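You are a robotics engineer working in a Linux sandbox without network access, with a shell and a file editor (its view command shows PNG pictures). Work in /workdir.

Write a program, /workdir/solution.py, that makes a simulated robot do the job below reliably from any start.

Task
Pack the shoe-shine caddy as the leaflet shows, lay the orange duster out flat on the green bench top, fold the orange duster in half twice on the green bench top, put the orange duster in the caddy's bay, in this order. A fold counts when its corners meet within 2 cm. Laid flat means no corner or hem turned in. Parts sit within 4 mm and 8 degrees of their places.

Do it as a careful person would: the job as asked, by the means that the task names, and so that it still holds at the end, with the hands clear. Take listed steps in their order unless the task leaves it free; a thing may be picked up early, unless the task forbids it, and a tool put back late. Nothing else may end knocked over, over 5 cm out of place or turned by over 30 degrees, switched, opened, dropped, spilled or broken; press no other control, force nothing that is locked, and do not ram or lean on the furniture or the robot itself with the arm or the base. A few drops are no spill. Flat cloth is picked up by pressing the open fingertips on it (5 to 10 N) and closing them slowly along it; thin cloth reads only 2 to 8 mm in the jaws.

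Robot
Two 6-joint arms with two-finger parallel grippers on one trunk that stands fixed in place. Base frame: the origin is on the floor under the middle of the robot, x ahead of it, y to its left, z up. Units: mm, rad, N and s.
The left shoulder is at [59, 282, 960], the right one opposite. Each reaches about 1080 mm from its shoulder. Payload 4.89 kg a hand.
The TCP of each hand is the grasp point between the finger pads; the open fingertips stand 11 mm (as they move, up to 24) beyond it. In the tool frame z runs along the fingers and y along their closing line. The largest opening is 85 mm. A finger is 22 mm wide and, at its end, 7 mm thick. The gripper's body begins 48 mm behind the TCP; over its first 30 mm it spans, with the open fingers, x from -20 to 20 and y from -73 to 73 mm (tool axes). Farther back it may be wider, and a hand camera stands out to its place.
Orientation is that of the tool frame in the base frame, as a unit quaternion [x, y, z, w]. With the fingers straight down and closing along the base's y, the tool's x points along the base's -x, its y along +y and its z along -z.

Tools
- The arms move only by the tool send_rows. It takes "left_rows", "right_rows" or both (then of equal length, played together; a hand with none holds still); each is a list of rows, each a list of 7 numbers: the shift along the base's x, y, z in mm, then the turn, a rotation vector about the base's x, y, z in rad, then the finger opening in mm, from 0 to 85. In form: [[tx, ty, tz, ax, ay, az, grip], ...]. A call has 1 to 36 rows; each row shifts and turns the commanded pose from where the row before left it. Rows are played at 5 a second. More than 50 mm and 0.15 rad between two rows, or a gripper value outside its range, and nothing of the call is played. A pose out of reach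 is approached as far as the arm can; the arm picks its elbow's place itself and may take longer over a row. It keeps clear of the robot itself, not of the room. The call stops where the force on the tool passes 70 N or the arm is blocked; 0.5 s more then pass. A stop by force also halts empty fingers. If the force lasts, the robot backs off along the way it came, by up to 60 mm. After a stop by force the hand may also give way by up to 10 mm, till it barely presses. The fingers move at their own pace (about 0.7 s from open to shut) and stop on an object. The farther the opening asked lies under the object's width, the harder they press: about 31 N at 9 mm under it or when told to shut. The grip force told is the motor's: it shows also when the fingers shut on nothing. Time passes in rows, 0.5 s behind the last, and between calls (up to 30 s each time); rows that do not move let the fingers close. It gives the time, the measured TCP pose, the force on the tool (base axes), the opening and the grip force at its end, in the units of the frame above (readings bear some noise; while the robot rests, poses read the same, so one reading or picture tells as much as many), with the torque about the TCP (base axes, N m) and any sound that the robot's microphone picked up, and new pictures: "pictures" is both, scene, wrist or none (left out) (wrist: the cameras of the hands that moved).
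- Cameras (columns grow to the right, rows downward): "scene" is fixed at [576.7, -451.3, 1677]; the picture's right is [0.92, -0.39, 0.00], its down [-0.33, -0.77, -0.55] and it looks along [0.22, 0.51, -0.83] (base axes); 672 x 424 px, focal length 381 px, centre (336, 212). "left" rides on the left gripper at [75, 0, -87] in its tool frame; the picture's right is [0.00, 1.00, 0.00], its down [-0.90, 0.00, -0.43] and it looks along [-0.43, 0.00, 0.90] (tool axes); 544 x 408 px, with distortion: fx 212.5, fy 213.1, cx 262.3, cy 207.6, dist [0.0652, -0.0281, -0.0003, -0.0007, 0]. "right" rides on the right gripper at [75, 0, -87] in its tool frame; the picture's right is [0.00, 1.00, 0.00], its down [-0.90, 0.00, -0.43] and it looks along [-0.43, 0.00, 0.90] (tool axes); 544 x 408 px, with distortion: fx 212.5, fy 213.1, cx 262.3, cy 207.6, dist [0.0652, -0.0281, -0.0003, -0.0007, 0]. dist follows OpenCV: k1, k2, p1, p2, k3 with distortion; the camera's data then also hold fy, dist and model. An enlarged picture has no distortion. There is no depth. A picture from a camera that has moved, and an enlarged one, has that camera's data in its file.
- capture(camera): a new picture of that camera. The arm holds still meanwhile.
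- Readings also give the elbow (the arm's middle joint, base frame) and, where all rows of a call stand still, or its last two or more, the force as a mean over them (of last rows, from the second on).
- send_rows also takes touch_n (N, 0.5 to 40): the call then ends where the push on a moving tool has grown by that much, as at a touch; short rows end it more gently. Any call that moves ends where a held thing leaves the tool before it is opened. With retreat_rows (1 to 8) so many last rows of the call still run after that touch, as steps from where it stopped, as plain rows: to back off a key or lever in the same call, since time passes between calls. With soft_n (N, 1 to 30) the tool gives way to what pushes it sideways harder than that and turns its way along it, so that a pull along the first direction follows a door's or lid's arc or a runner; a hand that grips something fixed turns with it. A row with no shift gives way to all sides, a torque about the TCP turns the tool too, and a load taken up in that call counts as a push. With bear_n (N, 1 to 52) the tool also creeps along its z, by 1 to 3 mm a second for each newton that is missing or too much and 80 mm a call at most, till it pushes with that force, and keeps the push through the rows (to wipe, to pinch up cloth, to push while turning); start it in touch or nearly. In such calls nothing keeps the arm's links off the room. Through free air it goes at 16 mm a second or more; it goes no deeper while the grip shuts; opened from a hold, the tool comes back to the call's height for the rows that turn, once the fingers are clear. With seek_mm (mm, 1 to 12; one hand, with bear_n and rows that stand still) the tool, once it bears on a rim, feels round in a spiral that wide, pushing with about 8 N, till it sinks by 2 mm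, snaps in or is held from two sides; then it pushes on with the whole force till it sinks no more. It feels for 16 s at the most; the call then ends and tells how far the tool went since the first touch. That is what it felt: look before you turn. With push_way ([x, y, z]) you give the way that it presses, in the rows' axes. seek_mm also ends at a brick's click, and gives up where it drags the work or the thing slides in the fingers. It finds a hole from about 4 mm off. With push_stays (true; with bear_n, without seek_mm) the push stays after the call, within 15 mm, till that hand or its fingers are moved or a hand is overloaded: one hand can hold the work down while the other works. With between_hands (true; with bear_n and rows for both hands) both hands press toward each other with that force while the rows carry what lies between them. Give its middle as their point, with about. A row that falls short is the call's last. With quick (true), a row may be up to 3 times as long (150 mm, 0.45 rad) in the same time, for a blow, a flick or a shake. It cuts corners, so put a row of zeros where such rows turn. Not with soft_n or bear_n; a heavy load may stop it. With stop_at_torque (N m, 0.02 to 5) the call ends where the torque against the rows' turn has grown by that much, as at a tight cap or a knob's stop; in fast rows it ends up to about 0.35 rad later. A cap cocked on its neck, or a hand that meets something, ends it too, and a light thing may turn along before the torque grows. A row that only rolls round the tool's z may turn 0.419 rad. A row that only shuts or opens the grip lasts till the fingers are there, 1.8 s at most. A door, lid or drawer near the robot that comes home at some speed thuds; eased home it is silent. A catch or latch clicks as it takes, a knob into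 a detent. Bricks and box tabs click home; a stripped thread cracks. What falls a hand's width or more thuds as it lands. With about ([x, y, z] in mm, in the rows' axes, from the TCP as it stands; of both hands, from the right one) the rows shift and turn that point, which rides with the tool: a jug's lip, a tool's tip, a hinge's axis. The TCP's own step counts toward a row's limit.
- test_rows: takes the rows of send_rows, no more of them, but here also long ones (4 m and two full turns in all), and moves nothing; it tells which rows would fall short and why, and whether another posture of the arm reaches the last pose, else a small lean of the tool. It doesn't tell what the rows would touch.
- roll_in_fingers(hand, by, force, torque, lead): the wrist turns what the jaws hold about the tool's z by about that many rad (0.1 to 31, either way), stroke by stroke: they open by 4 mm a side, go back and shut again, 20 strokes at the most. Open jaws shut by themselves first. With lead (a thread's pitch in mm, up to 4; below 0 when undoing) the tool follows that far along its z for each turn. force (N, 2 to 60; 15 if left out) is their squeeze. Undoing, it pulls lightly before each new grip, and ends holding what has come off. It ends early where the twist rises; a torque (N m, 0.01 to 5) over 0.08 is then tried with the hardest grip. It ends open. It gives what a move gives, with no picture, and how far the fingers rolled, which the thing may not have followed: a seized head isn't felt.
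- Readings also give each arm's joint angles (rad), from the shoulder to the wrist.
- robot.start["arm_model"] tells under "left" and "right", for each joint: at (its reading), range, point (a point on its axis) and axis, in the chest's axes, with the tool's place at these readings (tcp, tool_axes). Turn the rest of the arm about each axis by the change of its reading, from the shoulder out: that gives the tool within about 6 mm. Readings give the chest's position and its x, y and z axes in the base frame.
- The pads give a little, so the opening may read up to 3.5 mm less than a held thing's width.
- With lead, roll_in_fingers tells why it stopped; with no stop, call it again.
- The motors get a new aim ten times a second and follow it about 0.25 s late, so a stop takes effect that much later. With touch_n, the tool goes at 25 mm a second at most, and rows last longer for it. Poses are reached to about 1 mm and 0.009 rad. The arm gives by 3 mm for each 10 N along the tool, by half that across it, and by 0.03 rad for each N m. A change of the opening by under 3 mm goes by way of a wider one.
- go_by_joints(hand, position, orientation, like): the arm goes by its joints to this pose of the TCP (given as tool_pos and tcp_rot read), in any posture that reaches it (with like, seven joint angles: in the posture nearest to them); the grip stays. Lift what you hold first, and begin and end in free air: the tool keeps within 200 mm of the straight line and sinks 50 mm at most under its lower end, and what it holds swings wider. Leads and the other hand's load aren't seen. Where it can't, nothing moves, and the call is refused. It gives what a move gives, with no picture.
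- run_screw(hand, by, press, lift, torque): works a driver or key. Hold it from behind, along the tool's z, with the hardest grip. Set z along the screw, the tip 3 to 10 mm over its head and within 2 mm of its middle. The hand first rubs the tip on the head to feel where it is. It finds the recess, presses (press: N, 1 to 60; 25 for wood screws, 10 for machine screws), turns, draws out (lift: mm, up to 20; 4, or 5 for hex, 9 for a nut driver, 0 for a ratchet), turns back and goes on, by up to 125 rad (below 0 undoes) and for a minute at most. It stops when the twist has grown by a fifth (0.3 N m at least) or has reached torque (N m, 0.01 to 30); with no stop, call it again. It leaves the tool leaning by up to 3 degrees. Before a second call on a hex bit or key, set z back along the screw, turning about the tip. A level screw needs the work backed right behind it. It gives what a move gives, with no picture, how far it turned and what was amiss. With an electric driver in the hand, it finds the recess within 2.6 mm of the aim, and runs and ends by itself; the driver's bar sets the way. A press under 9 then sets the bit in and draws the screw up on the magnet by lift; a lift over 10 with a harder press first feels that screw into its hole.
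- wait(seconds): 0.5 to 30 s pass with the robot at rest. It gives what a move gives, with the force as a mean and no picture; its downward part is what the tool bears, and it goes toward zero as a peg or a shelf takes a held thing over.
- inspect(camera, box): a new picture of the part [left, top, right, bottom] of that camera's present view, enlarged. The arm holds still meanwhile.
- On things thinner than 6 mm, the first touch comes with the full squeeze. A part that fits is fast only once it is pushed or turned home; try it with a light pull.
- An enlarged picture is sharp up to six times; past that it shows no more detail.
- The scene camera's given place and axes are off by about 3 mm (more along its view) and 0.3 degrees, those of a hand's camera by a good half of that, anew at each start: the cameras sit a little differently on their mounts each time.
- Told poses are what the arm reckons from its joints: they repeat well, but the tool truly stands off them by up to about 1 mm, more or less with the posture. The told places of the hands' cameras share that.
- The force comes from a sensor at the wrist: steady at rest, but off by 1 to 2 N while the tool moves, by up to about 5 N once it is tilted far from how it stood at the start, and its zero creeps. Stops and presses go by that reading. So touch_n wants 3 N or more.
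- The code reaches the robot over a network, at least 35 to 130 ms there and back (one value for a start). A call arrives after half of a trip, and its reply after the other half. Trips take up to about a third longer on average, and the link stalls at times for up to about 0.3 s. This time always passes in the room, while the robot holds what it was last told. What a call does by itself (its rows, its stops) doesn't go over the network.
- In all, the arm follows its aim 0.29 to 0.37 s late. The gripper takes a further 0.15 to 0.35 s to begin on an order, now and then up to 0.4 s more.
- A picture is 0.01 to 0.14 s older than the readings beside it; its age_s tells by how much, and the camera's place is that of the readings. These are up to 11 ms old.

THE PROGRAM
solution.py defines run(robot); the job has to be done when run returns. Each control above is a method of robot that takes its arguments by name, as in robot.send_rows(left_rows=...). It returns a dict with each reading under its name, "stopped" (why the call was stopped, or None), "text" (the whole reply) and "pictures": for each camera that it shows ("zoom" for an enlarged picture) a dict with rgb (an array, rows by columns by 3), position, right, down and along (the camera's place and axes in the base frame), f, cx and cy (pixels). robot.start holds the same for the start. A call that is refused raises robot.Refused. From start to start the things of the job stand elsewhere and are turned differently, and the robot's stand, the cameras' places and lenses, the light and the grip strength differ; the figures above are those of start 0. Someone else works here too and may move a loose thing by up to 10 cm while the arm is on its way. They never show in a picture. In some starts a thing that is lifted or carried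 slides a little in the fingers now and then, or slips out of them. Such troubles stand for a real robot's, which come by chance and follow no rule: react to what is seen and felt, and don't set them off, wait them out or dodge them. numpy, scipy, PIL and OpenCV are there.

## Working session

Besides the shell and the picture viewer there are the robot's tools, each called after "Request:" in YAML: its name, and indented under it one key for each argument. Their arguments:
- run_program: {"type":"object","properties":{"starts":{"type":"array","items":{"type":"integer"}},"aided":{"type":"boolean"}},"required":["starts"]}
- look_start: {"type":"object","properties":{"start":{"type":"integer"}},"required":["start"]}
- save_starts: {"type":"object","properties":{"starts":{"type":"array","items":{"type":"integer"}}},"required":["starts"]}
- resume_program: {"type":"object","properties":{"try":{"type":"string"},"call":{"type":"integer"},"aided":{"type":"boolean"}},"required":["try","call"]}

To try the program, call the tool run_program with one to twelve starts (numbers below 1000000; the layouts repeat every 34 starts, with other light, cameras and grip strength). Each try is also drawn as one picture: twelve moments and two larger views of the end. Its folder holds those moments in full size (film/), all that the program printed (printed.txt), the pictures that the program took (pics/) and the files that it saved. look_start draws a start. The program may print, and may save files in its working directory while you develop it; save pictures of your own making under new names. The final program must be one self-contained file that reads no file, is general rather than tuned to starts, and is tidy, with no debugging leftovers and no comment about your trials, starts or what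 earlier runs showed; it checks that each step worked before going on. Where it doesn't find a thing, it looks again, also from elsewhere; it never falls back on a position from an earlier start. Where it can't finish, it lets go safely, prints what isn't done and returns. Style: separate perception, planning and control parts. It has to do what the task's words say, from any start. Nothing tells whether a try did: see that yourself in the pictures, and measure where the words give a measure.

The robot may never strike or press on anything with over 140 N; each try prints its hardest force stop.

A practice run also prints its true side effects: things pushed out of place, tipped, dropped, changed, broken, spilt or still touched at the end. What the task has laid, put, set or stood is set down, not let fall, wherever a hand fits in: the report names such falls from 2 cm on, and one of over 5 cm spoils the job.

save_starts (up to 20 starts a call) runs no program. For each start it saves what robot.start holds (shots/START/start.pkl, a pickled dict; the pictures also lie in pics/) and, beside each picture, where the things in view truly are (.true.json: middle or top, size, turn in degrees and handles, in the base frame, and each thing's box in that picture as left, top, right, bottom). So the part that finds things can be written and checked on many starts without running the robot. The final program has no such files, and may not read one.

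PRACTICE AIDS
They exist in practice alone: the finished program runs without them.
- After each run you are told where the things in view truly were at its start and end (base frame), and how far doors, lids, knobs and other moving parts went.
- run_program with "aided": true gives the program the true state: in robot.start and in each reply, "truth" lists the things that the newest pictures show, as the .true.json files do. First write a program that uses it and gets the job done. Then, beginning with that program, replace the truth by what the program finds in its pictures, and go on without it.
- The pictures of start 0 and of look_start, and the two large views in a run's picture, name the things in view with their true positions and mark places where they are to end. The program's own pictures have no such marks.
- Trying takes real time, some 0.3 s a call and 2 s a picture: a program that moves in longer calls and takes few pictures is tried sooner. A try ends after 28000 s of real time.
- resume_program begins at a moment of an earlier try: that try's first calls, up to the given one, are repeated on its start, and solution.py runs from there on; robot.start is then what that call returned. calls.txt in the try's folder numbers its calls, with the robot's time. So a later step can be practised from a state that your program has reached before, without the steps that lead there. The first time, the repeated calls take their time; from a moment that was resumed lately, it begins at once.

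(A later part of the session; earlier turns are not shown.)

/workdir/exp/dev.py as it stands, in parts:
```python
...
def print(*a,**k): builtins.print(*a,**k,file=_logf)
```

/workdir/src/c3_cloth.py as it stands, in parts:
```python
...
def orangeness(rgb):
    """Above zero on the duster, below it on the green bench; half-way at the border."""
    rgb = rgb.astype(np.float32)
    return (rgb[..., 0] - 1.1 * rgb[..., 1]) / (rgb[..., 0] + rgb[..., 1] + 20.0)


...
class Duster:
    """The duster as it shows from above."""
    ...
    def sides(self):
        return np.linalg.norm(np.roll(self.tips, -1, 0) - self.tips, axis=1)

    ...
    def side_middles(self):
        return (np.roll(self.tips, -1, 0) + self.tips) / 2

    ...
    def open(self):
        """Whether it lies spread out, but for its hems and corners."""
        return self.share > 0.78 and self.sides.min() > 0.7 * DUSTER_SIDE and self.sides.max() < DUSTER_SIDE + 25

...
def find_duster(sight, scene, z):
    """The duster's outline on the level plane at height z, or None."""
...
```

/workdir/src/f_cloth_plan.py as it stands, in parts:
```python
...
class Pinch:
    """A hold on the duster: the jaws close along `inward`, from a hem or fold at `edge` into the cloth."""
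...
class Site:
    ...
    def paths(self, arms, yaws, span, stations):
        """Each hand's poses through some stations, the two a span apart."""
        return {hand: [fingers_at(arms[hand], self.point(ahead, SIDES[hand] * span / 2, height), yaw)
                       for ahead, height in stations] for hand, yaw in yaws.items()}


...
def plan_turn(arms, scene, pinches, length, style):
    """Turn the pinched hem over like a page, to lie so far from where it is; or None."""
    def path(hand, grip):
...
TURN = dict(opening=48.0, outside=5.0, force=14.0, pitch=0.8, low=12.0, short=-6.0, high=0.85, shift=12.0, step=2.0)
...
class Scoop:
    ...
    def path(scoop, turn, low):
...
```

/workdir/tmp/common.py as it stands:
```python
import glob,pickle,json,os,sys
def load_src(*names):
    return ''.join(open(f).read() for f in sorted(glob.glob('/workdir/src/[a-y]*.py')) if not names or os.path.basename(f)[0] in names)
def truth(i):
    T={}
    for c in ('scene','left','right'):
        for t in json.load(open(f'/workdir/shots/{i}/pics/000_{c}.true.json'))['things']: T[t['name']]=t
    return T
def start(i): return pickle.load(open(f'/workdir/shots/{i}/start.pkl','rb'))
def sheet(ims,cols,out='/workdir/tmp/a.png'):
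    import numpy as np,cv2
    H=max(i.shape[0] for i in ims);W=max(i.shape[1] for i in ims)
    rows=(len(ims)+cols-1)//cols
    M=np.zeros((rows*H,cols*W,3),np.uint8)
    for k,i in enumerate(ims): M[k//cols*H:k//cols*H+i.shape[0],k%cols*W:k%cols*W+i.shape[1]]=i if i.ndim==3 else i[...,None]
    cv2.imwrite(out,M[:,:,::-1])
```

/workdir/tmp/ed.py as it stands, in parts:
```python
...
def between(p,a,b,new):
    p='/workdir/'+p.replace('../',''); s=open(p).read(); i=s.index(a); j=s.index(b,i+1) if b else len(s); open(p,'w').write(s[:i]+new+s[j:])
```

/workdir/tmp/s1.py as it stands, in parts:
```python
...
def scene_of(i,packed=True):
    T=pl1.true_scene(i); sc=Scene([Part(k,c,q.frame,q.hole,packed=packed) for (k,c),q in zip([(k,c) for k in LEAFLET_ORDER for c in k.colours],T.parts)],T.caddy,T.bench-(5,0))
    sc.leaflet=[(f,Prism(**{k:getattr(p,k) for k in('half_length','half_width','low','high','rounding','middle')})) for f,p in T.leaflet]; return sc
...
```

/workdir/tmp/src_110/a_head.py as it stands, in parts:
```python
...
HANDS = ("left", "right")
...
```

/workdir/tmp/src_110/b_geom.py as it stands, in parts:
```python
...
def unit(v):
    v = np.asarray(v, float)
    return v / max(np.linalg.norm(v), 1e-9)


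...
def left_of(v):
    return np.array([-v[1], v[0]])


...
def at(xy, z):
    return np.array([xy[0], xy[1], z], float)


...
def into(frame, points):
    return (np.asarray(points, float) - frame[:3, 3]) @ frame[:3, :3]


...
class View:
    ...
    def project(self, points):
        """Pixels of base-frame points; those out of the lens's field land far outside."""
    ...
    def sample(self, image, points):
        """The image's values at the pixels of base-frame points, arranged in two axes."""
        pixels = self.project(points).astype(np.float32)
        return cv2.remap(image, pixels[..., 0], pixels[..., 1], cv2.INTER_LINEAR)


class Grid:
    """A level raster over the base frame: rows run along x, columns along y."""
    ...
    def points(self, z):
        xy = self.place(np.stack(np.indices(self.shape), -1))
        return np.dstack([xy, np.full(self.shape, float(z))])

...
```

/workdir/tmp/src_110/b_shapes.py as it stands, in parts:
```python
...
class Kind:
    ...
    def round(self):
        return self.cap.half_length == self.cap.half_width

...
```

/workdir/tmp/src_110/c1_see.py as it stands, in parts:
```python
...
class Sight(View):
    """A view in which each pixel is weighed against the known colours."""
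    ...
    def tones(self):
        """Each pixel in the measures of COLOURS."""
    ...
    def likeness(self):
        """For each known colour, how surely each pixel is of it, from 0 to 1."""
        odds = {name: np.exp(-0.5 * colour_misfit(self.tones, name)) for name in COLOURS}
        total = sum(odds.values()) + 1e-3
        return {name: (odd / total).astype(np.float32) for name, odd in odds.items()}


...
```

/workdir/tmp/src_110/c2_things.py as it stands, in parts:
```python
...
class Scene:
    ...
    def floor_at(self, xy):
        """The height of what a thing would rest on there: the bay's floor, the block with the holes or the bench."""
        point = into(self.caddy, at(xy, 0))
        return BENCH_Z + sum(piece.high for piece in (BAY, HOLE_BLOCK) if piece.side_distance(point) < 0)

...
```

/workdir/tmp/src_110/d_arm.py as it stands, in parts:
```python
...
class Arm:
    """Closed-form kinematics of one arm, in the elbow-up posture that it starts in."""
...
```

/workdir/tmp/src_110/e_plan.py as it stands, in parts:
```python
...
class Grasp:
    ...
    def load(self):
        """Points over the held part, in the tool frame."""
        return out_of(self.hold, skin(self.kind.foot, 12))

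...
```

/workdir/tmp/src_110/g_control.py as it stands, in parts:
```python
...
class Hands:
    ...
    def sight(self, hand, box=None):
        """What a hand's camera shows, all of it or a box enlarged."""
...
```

View /workdir/tmp/a.png

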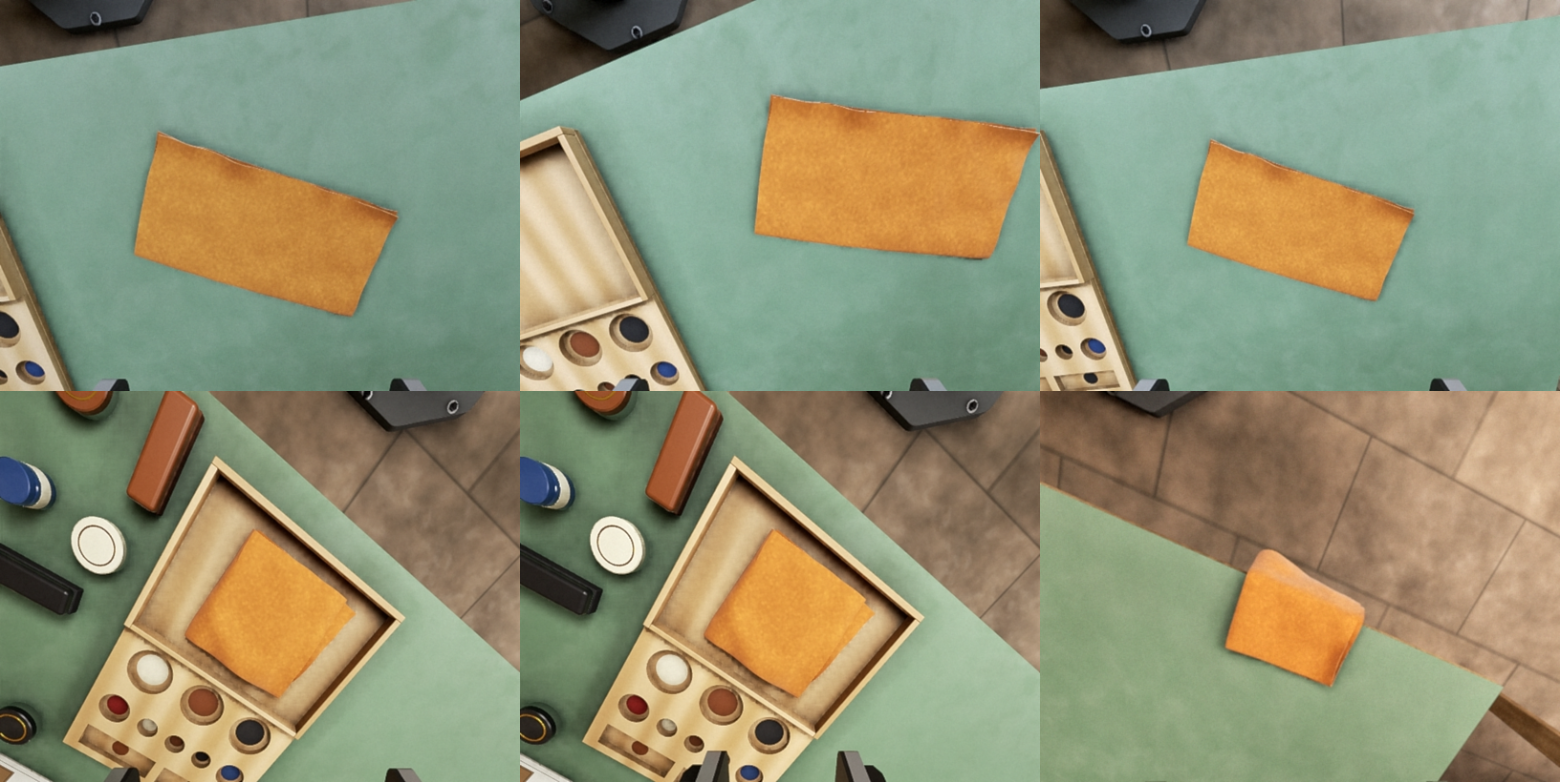

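```bash
cd /workdir/tmp; grep -n -A22 "^COLOURS" ../src/*.py | cut -d- -f3- | head -30; cat fe.py | head -30; grep -n -A14 "def large_patches" ../src/*.py; grep -n -A30 "^class Scene" ../src/c2_things.py
```

```text
../src/b_shapes.py:8:COLOURS = {
    "green": (0.0, 0.0, 0.0), "wood": (0.42, 0.32, -0.08), "cream": (0.65, 0.23, 0.15),
    "black": (-1.15, 0.27, 0.17), "brown": (-0.45, 0.82, -0.38), "red": (-0.55, 1.35, 0.14),
    "blue": (-0.45, -0.12, 0.70), "orange": (-0.05, 0.98, -0.72),
}
# Sides in the shade are lit by the bench or the caddy.
SHADED = {"green": (-0.9, -0.05, -0.08), "wood": (-0.6, 0.48, -0.38), "cream": (0.25, 0.24, 0.0),
          "black": (-1.8, 0.03, 0.0), "brown": (-1.07, 0.7, -0.45)}
METAL = (0.4, 0.24, 0.17)  # where it does not mirror what it lies on


@dataclass(frozen=True)
class Kind:
    """A kind of part. Its frame is in the middle of its foot; the last piece is its top."""
    name: str
    colours: tuple
    size: tuple
    pieces: tuple
    grips: tuple  # heights over the foot that the fingertips may reach down to
    holes: tuple  # in the caddy's frame
    band: tuple = ()  # the heights between which it has another colour than its own, and that colour

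    @property
from s1 import *
import glob,re
for d in sorted(glob.glob('/workdir/runs/110_start*')):
    b=np.array([float(v) for v in re.findall(r'[-\d.]+',open(d+'/dev.txt').readline())[:4]]); true=b[:2]-(355,695)
    L={n:p for n,c,p,t in pickle.load(open(d+'/log.pkl','rb')) if c=='zoom'}; out=[]
    for n,o,t,m in pickle.load(open(d+'/seen.pkl','rb')):
        sc=Scene([],None,true+b[2:]); h='left'
        r=find_front_edge(Sight(L[n],m[h]),sc)
        if r is not sc.bench: out.append(f"{r[0]-true[0]:.1f}"+('*' if o[:,0].min()<true[0] else ''))
    print(d[-3:],b[2],*out)
../src/c2_things.py:87:def large_patches(mask, share=1.0):
../src/c2_things.py-88-    """The largest patch of a mask, and those that have such a share of its size."""
../src/c2_things.py-89-    labels, _ = ndimage.label(mask)
../src/c2_things.py-90-    sizes = np.bincount(labels[mask], minlength=1)
../src/c2_things.py-91-    return mask & (sizes[labels] >= share * sizes.max())
../src/c2_things.py-92-
../src/c2_things.py-93-
../src/c2_things.py-94-def green_area(sights, grid):
../src/c2_things.py-95-    """The part of the bench that the sights show, with all that stands on it."""
../src/c2_things.py-96-    maps = [colour_map([sight], grid.points(BENCH_Z), "green") for sight in sights]
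../src/c2_things.py-97-    green = large_patches(ndimage.binary_opening(np.fmax.reduce(maps) > 0.6, iterations=2), 0.1)
../src/c2_things.py-98-    area = np.zeros(grid.shape, np.uint8)
../src/c2_things.py-99-    if green.any():
../src/c2_things.py-100-        cv2.fillConvexPoly(area, cv2.convexHull(np.argwhere(green)[:, ::-1].astype(np.int32)), 1)
../src/c2_things.py-101-    return area > 0
26:class Scene:
27-    """What is known of the things on the bench."""
28-    parts: list
29-    caddy: np.ndarray = None
30-    bench: np.ndarray = None  # its front right corner
31-    leaflet: list = field(default_factory=list)
32-
33-    @property
34-    def loose(self):
35-        return [part for part in self.parts if not part.packed]
36-
37-    @property
38-    def packed(self):
39-        return [part for part in self.parts if part.packed]
40-
41-    @property
42-    def missing(self):
43-        return {part for part in self.loose if part.frame is None}
44-
45-    def on_bench(self, xy, margin=0.0):
46-        return np.all((xy > self.bench + margin) & (xy < self.bench + BENCH_SIZE - margin), -1)
47-
48-    def floor_at(self, xy):
49-        """The height of what a thing would rest on there: the bay's floor, the block with the holes or the bench."""
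50-        point = into(self.caddy, at(xy, 0))
51-        return BENCH_Z + sum(piece.high for piece in (BAY, HOLE_BLOCK) if piece.side_distance(point) < 0)
52-
53-    def side_of(self, xy):
54-        """1 to the caddy's left, -1 to its right, 0 in line with it."""
55-        y = into(self.caddy, at(xy, 0))[1]
56-        return np.sign(y) * (abs(y) > BAY_BLOCK.half_width)
```

```bash
cd /workdir/tmp; cat s1.py | head -20; cat > col.py <<'E'
from common import *
exec(load_src('a','b','c'))
np.set_printoptions(precision=2,suppress=True,linewidth=200)
import re
for d in sorted(glob.glob('/workdir/runs/111_start*')+glob.glob('/workdir/runs/110_start*')):
    L={n:p for n,c,p,t in pickle.load(open(d+'/log.pkl','rb')) if c=='zoom'}; S=pickle.load(open(d+'/seen.pkl','rb'))
    rows=[]
    for n,o,t,m in S[::2]:
        s=Sight(L[n]); mask=np.zeros(s.hidden.shape,np.uint8)
        cv2.fillPoly(mask,[s.project(np.c_[o,np.full(len(o),744)]).astype(np.int32)],1); mask=cv2.erode(mask,np.ones((7,7)))>0
        if mask.sum()<100: continue
        rgb=np.median(s.rgb[mask],0); lg=np.log(rgb+8)
        rows.append([*np.median(s.tones[mask],0),np.median(s.likeness['orange'][mask]),lg[0]-lg[1],lg[2]-lg[1]])
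    rows=np.array(rows); print(d[-3:],len(rows),'min',rows.min(0),'max',rows.max(0))
for r,ns in (('111_start313',(260,264)),('111_start323',(294,)),('111_start319',(260,))):
    L={n:p for n,c,p,t in pickle.load(open(f'/workdir/runs/{r}/log.pkl','rb')) if c=='zoom'}
    for n in ns:
        s=Sight(L[n]); rgb=s.rgb.astype(float); mask=(rgb[...,0]>2.4*rgb[...,2])&(rgb[...,0]>170)
        print(r,n,mask.sum(),np.median(s.tones[mask],0),np.median(s.likeness['orange'][mask]),np.median(rgb[mask],0))
E
time python3 col.py
```

```text
from common import *
import time,pl1
exec(load_src())
np.set_printoptions(precision=2,suppress=True,linewidth=200)
def scene_of(i,packed=True):
    T=pl1.true_scene(i); sc=Scene([Part(k,c,q.frame,q.hole,packed=packed) for (k,c),q in zip([(k,c) for k in LEAFLET_ORDER for c in k.colours],T.parts)],T.caddy,T.bench-(5,0))
    sc.leaflet=[(f,Prism(**{k:getattr(p,k) for k in('half_length','half_width','low','high','rounding','middle')})) for f,p in T.leaflet]; return sc
def rect(c,yaw,a,b):
    r=Prism(a/2,b/2,0,0).rim(0)[:,:2]; r=np.linspace(r,np.roll(r,-1,0),200,endpoint=False).transpose(1,0,2).reshape(-1,2); return Duster(c+r@turn2(yaw).T,True)
if __name__=='__main__':
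  for i in map(int,sys.argv[1:]):
    sc=scene_of(i); s=start(i); arms={h:Arm(s,h) for h in HANDS}; t0=time.time()
    d={**truth(i),**truth(i+34)}['orange duster']; site=next(find_sites(arms,sc,np.array(d['centre'][:2])),None); t1=time.time()
    out=f"{i} {(sc.bench+BENCH_SIZE/2).astype(int)} site {site.middle-sc.caddy[:2,3]} {site.yaw}"
    h=plan_fold(arms,sc,rect(site.middle,site.yaw,270,270),0)
    if h:
        w=h.pinches['left'].inward; out+=f" f1 way {w} cost {h.cost:.1f}"; c=site.middle+w*67
        h=plan_fold(arms,sc,rect(c,angle_of(w),138,270),1)
    if h:
        (hand,p),=h.pinches.items(); out+=f" f2 {hand} {p.inward} {h.cost:.1f}"; c=c+p.inward*67
273 9 min [-0.21  0.64 -0.62  0.46  0.36 -0.73] max [-0.06  0.7  -0.57  0.64  0.44 -0.66]
274 9 min [-0.18  0.61 -0.63  0.44  0.4  -0.81] max [-0.09  0.65 -0.56  0.65  0.44 -0.73]
275 6 min [-0.17  0.56 -0.61  0.12  0.4  -0.82] max [-0.12  0.58 -0.43  0.58  0.41 -0.7 ]
276 6 min [-0.24  0.56 -0.61  0.4   0.4  -0.86] max [-0.1   0.63 -0.57  0.57  0.48 -0.8 ]
277 8 min [-0.21  0.56 -0.61  0.45  0.38 -0.81] max [-0.12  0.62 -0.58  0.59  0.44 -0.77]
278 7 min [-0.17  0.69 -0.63  0.48  0.51 -0.88] max [-0.04  0.73 -0.55  0.7   0.56 -0.77]
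279 9 min [-0.24  0.83 -0.74  0.82  0.62 -0.98] max [-0.09  0.86 -0.66  0.93  0.66 -0.86]
281 9 min [-0.16  0.69 -0.63  0.46  0.52 -0.91] max [-0.12  0.71 -0.55  0.7   0.54 -0.78]
282 8 min [-0.19  0.66 -0.62  0.54  0.48 -0.85] max [-0.08  0.72 -0.57  0.66  0.55 -0.79]
283 8 min [-0.14  0.58 -0.6   0.36  0.39 -0.77] max [ 0.08  0.63 -0.53  0.68  0.45 -0.69]
286 7 min [-0.2   0.66 -0.63  0.49  0.44 -0.82] max [-0.13  0.7  -0.56  0.65  0.49 -0.74]
289 8 min [-0.26  0.65 -0.62  0.41  0.46 -0.83] max [ 0.02  0.72 -0.56  0.72  0.51 -0.72]
307 10 min [-0.18  0.66 -0.62  0.42  0.47 -0.82] max [-0.11  0.7  -0.54  0.66  0.51 -0.72]
308 12 min [-0.23  0.67 -0.62  0.38  0.48 -0.8 ] max [-0.07  0.74 -0.53  0.67  0.55 -0.72]
309 12 min [-0.16  0.64 -0.63  0.15  0.49 -0.87] max [-0.11  0.66 -0.43  0.64  0.51 -0.76]
310 11 min [-0.24  0.65 -0.63  0.49  0.46 -0.88] max [-0.09  0.69 -0.58  0.66  0.52 -0.8 ]
311 10 min [-0.17  0.59 -0.61  0.37  0.36 -0.79] max [ 0.04  0.65 -0.54  0.68  0.43 -0.69]
312 11 min [-0.17  0.59 -0.62  0.41  0.4  -0.83] max [ 0.01  0.69 -0.54  0.74  0.51 -0.73]
313 9 min [-0.19  0.56 -0.61  0.31  0.35 -0.72] max [-0.11  0.62 -0.54  0.57  0.4  -0.64]
315 9 min [-0.23  0.65 -0.62  0.42  0.34 -0.73] max [-0.09  0.74 -0.54  0.65  0.44 -0.62]
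316 12 min [-0.16  0.67 -0.62  0.55  0.44 -0.79] max [ 0.07  0.73 -0.58  0.79  0.5  -0.74]
317 8 min [-0.12  0.58 -0.6   0.4   0.43 -0.86] max [-0.06  0.63 -0.55  0.6   0.47 -0.8 ]
319 11 min [-0.22  0.5  -0.61  0.02  0.29 -0.87] max [ 0.08  0.63 -0.34  0.57  0.5  -0.74]
323 7 min [-0.26  0.59 -0.62  0.37  0.47 -0.86] max [-0.14  0.65 -0.56  0.58  0.54 -0.78]
111_start313 260 30010 [-0.16  0.57 -0.61] 0.55561006 [197. 136.  63.]
111_start313 264 22711 [-0.14  0.57 -0.6 ] 0.5479389 [218. 151.  70.]
111_start323 294 10633 [-0.08  0.55 -0.57] 0.47370937 [237. 152.  63.]
111_start319 260 17030 [ 0.07  0.53 -0.55] 0.4007932 [225. 155.  66.]
real	0m13.079s
user	0m12.698s
sys	0m0.560s
```

```bash
cd /workdir/tmp; cat > col2.py <<'E'
from s1 import *
import re
ims=[];K=0
for d in sorted(glob.glob('/workdir/runs/10[6-9]_start*')+glob.glob('/workdir/runs/11[01]_start*')):
    if not os.path.exists(d+'/seen.pkl'): continue
    S=pickle.load(open(d+'/seen.pkl','rb')); lay=int(d.split('start')[1])%34; sc=scene_of(lay)
    S=[x for x in S if x[2] and sc.floor_at(np.array(x[2]['centre'][:2]))>745 and x[2]['top_z']<800][:1]
    if not S: continue
    L={n:p for n,c,p,t in pickle.load(open(d+'/log.pkl','rb')) if c=='zoom'}
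    for n,o,t,m in S:
        s=Sight(L[n]); l,r,b=np.moveaxis(s.tones,-1,0); w=r-b+0.5*l
        P=Grid(sc.caddy[:2,3]-(200,140),sc.caddy[:2,3]+(20,140),1.).points(760)
        seed=(w>0.85)&(b<-0.42)&(l>-0.5); med=np.median(w[seed])
        W=s.sample(w.astype(np.float32),P)/med
        im=s.sample(s.rgb,P); g=cv2.applyColorMap(np.uint8(np.clip(W/1.2,0,1)*255),cv2.COLORMAP_JET)[...,::-1].copy(); g[np.abs(W-0.76)<0.015]=0
        cv2.putText(g,f'{d[-3:]} {med:.2f}',(5,15),0,.5,(0,0,0)); ims.append(np.hstack([im,g]))
print(len(ims)); sheet(ims[-18:],3)
E
time python3 col2.py
```

```text
7
real	0m0.586s
user	0m0.707s
sys	0m0.065s
```

View /workdir/tmp/a.png

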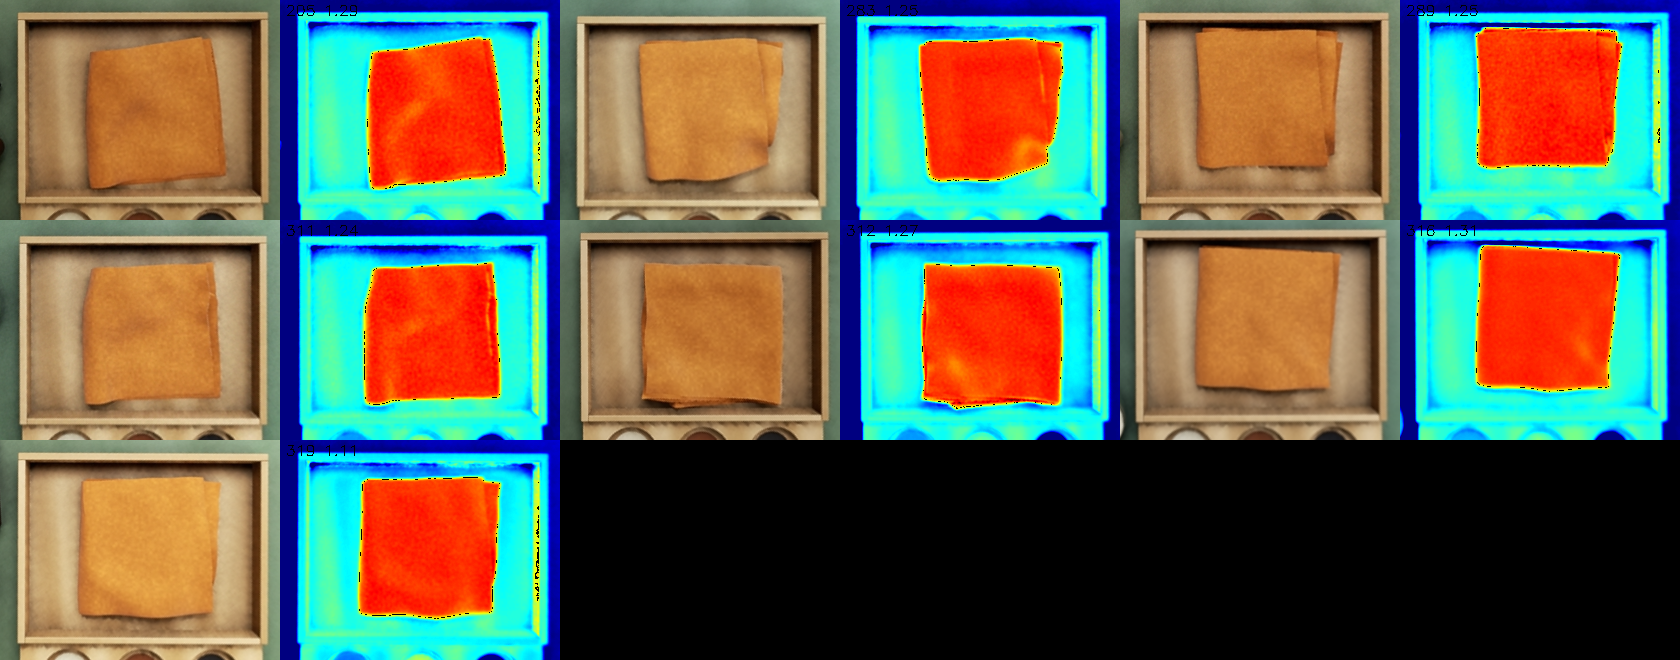

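```bash
cd /workdir/tmp; cp -r ../src src_111; python3 - <<'E'
from ed import *
between('src/c3_cloth.py','    orange = sight.likeness["orange"]','    def dyed_patch','''    light, red, blue = np.moveaxis(sight.tones, -1, 0)
    warmth = red - blue + 0.5 * light  # the same in light and in shade
    orange = np.float32((warmth > 0.85) & (blue < -0.42) & (light > -0.55) & (hidden == 0))
    if not orange.any():
        return None
    warmth = warmth / np.median(warmth[orange > 0])
    dye = np.float32(warmth > np.where(wooden, 0.8, 0.55))
    border = np.where(wooden, warmth - 0.8, orangeness(sight.rgb) - 0.03)

''')
E
cat > cmp.py <<'E'
from s1 import *
import re
bad=[];N=0
for d in sorted(glob.glob('/workdir/runs/111_start*'))[int(sys.argv[1])::2]:
    S=pickle.load(open(d+'/seen.pkl','rb')); lay=int(d.split('start')[1])%34; sc=scene_of(lay,False)
    L={n:p for n,c,p,t in pickle.load(open(d+'/log.pkl','rb')) if c=='zoom'}; out=[]
    extra={'313':[260,264],'323':[294]}.get(d[-3:],[])
    for n,o,t,m in S+[(n,None,None,S[0][3]) for n in extra]:
        p=L[n]; h='left' if p['position'][1]>200 or o is None else 'right'
        best=None
        for z in ((742,) if o is None else (742,746)):
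            q=find_duster(Sight(p,m[h]),sc,z)
            if q is None: break
            a=q.share-(Duster(o).share if o is not None else 0)
            if best is None or abs(a)<abs(best): best=a
        out.append(f"{n}:{'NONE' if best is None else round(best,3)}") if best is None or abs(best)>0.008 else None; N+=1
    print(d[-3:],*out)
print(N)
E
(time python3 cmp.py 0 > c0.txt 2>&1 &  python3 cmp.py 1 > c1.txt 2>&1; wait) ; cat c0.txt c1.txt
```

```text
307
309 26:-0.008
311
313 260:0.51 264:0.51
316 334:0.014
319 260:-0.33 262:-0.35 282:-0.313 309:-0.169
126
308
310
312 324:0.013
315
317 68:-0.021
323 294:0.175
113
real	1m16.260s
user	1m10.011s
sys	0m7.349s
```

```bash
cd /workdir/tmp; cat > q1.py <<'E'
from s1 import *
def load(r,n):
    d=f'/workdir/runs/111_start{r}'; S={x[0]:x for x in pickle.load(open(d+'/seen.pkl','rb'))}; H=pickle.load(open(d+'/hist.pkl','rb'))
    s=start(r%34); return scene_of(r%34),{h:Arm(s,h) for h in HANDS},Duster(S[n][1]),H
for r,n in ((307,157),(310,242),(312,105),(319,219),(311,169),(315,131),(313,113),(323,273),(308,143),(309,126),(316,271)):
    sc,arms,d,H=load(r,n)
    k=int(d.sides[1]<d.sides[0]); ends=sorted(d.side_middles[k::2],key=lambda e:abs(into(sc.caddy,at(e,0))[1]))
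    spine=left_of(unit(ends[1]-ends[0])); spine*=np.sign(spine[0]); out=[]
    for a,b in (ends,ends[::-1]):
        for h in HANDS:
            p=Pinch(a+12*spine,unit(b-a),48,5,14,step=2); f=plan_turn(arms,sc,{h:p},np.linalg.norm(b-a),TURN)
            out.append(f"{h[0]} {f.cost:.1f} pitch {-f.paths[h][-1].lean@f.way:.2f}" if f else '-')
    print(r,ends[0].astype(int),ends[1].astype(int),out)
sc,arms,d,H=load(323,284)
for n,name,k,r in H:
    if n in(291,292): print(np.array(k['left_rows']).sum(0), np.cumsum(np.array(k['left_rows'])[:,:3],0)[-8:].astype(int).tolist(),r['left_tcp_rot'])
print(d.tips)
E
python3 q1.py; cat site4.py; cat ../src/z_main.py; grep -n "clock" ../src/*.py; cat ../src/g_control.py | sed -n 1,103p
```

```text
307 [411 160] [522 411] ['l 0.6 pitch 0.80', 'r 0.5 pitch -0.05', 'l 0.6 pitch 0.80', '-']
310 [500 190] [508 462] ['l 0.6 pitch 0.80', 'r 0.5 pitch -0.09', 'l 0.6 pitch 0.80', '-']
312 [445 214] [455 487] ['l 0.6 pitch 0.80', '-', '-', '-']
319 [630 306] [784 531] ['l 0.6 pitch 0.80', '-', 'l 0.6 pitch 0.80', '-']
311 [666 202] [781 451] ['l 0.6 pitch 0.80', '-', 'l 0.6 pitch 0.80', '-']
315 [450 234] [507 501] ['l 0.6 pitch 0.80', '-', 'l 0.6 pitch 0.80', '-']
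313 [561 228] [718 453] ['l 0.6 pitch 0.80', '-', 'l 0.6 pitch 0.80', '-']
323 [549 321] [682 561] ['l 0.6 pitch 0.80', '-', 'l 0.6 pitch 0.80', '-']
308 [662 272] [807 505] ['l 0.6 pitch 0.80', '-', 'l 0.6 pitch 0.80', '-']
309 [578 181] [627 450] ['l 0.6 pitch 0.80', '-', 'l 0.6 pitch 0.80', '-']
316 [607 279] [682 544] ['l 0.6 pitch 0.80', '-', 'l 0.6 pitch 0.80', '-']
[ -0.22  -1.32 -25.47   0.    -0.     0.   320.  ] [[0, 0, -6], [0, 0, -12], [0, 0, -19], [0, -1, -25]] [0.243, 0.97, 0.001, 0.001]
[-192.6   119.78   50.43   -0.      0.      0.49 2720.  ] [[-209, 119, 0], [-197, 119, 0], [-196, 119, 10], [-195, 119, 20], [-194, 119, 30], [-193, 119, 40], [-192, 119, 50], [-192, 119, 50]] [0.002, 1.0, -0.001, 0.003]
[[632.95 598.6 ]
 [560.75 478.41]
 [681.47 412.36]
 [743.23 531.61]]
from s1 import *
def shifted(i,bx,by):
    sc=scene_of(i); d=np.array([bx,by])-(sc.bench+BENCH_SIZE/2); T=frame_at(at(d,0))
    sc.bench=sc.bench+d; sc.caddy=T@sc.caddy; sc.leaflet=[(T@f,p) for f,p in sc.leaflet]
    for p in sc.parts: p.frame=None if p.frame is None else T@p.frame
    return sc
def chain(arms,sc,site):
    f=plan_first_fold(arms,sc,site,Duster.oblong(site.middle,heading(site.yaw),270,270))
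    if not f: return ' NO FOLD'
    half=Duster.oblong(site.middle+67.5*f.way,f.way,135,270); g=next(plan_second_folds(arms,sc,half,-f.way))
    pk=Packet(site.middle+67.5*(f.way+g.way),np.array([-f.way,-g.way])); out=f" f1 {f.way[0]:.0f} f2 {g.way[1]:.0f}"
    for _ in range(3):
        p=plan_next_push(arms,sc,pk)
        if not p: return out+' NO PUSH'
        pk=p.result; out+=f" push {p.turn:.2f} {p.shift.astype(int)}"
        k=plan_stow(arms,sc,pk)
        if k: q,path=k; return out+f" tip {pk.corners[0].astype(int)} {q.hand[0]} psi {angle_of(q.lean):.2f} {np.linalg.norm(q.lean):.2f} turn {path[-1].yaw-q.yaw:.1f} low {tip_of(path[-1])[2]-752:.0f} lean {np.linalg.norm(path[-1].lean):.2f}"
    return out+' NO END'
if __name__=='__main__':
  for a in sys.argv[1:]:
    i,*b=map(int,a.split(',')); sc=shifted(i,*b) if b else scene_of(i); s=start(i); arms={h:Arm(s,h) for h in HANDS}; t0=time.time()
    near=out_of(sc.caddy,(-30,290,0))[:2]; site=find_site(arms,sc,near); t1=time.time()
    if not site: print(a,'NO SITE'); continue
    print(f"{i} {(sc.bench+BENCH_SIZE/2).astype(int)} site {site.middle.astype(int)} {site.yaw}"+chain(arms,sc,site),f'{t1-t0:.0f}+{time.time()-t1:.0f}s',flush=True)


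# ======================================================================================
# The whole job
# ======================================================================================

def run(robot):
    place = Workplace(robot)
    try:
        place.get_bearings()
        Packer(place).pack()
        Folder(place).finish()
        print("Done: the caddy is packed, and the duster lies folded in its bay.")
    except (Trouble, robot.Refused) as trouble:
        place.let_go()
        undone = [f"packing the {part.name}" for part in place.scene.loose] + ["folding and stowing the duster"]
        print(f"Stopped: {trouble}. Not done: {', '.join(undone)}.")
../src/c3_cloth.py:30:    """The largest outline of a mask, anticlockwise in the base frame, a point each mm."""
../src/c3_cloth.py:153:        """The outermost points toward the corners of that box, anticlockwise."""

# ======================================================================================
# Control
# ======================================================================================

class Trouble(Exception):
    """A step that did not go as planned."""


class NoWay(Trouble):
    """A move that was not begun, as nothing clear leads there."""


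class Hands:
    """Moves the two hands along straight lines between poses and keeps their readings."""

    ROWS_A_CALL = 36

    def __init__(self, robot):
        self.robot = robot
        self.reading = robot.start
        self.arms = {hand: Arm(robot.start, hand) for hand in HANDS}
        self.mounts = {}
        self.opening = {hand: 0.0 if self.squeeze(hand) > 5 else min(self.width(hand), 85.0)
                        for hand in HANDS}

    def pose(self, hand):
        return self.arms[hand].pose_from(self.reading, hand)

    def width(self, hand):
        return self.reading[hand + "_gripper_width"]

    def squeeze(self, hand):
        return self.reading[hand + "_gripper_force"]

    def holds(self, hand):
        """Whether the jaws are shut on something."""
        return self.opening[hand] == 0 and self.width(hand) > 0.8

    def force(self, hand):
        return np.array(self.reading.get(hand + "_mean force", self.reading[hand + "_force"]))

    def send(self, rows, **options):
        """Play rows given by hand; tells why the robot stopped, or None."""
        count = len(next(iter(rows.values())))
        for first in range(0, count, self.ROWS_A_CALL):
            part = {hand + "_rows": np.round(some[first:first + self.ROWS_A_CALL], 4).tolist()
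                    for hand, some in rows.items()}
            self.reading = self.robot.send_rows(**part, **options)
            for hand in rows:
                self.opening[hand] = part[hand + "_rows"][-1][6]
            if self.reading["stopped"]:
                return self.reading["stopped"]
        return None

    def rows_along(self, paths, opening, step, rest):
        """Rows that take each hand through its poses, all hands in step."""
        poses = {hand: [self.pose(hand)] for hand in paths}
        for goals in zip(*paths.values()):
            legs = {hand: (poses[hand][-1], goal) for hand, goal in zip(paths, goals)}
            count = max(max(np.linalg.norm(b.pos - a.pos) / step, a.turn_to(b) / 0.14)
                        for a, b in legs.values())
            count = max(1, int(np.ceil(count)))
            for hand, (a, b) in legs.items():
                poses[hand] += [a.toward(b, (i + 1) / count) for i in range(count)]
        rows = {}
        for hand, line in poses.items():
            grip = opening.get(hand, self.opening[hand])
            line = line + [line[-1]] * rest
            rows[hand] = np.array([[*(b.pos - a.pos), *Rotation.from_matrix(b.rot @ a.rot.T).as_rotvec(), grip]
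                                   for a, b in zip(line, line[1:])])
        return rows

    def move(self, paths, opening=None, step=48.0, rest=0, **options):
        """Go through the poses given by hand; tells why the robot stopped, or None."""
        return self.send(self.rows_along(paths, opening or {}, step, rest), **options)

    def work_jaws(self, openings, **options):
        """Go through the openings given by hand, standing still."""
        return self.send({hand: np.array([[0, 0, 0, 0, 0, 0, w] for w in widths], float)
                          for hand, widths in openings.items()}, **options)

    def sight(self, hand, box=None):
        """What a hand's camera shows, all of it or a box enlarged."""
        if box is None:
            picture = self.robot.capture(camera=hand)["pictures"][hand]
        else:
            picture = self.robot.inspect(camera=hand, box=[int(v) for v in box])["pictures"]["zoom"]
        sight = Sight(picture, self.mounts.get(hand, np.eye(4)))
        for piece in finger_pieces(self.width(hand)):
            sight.cover(sight.hidden, out_of(self.pose(hand).frame, piece.corners))
        return sight

    def close_up(self, hand, points):
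        """An enlarged sight that takes in these points."""
        lens = self.robot.start["pictures"][hand]
        start = self.arms[hand].pose_from(self.robot.start, hand)
        view = View(lens)
        pixels = view.project(out_of(start.frame, into(self.pose(hand).frame, points)))
        low, high = np.clip([pixels.min(0), pixels.max(0)], 0, view.size)
        size = view.size * np.clip(((high - low) / view.size).max(), 0.2, 1.0)
        corner = np.clip((low + high - size) / 2, 0, view.size - size)
        return self.sight(hand, [*corner, *(corner + size)])
```

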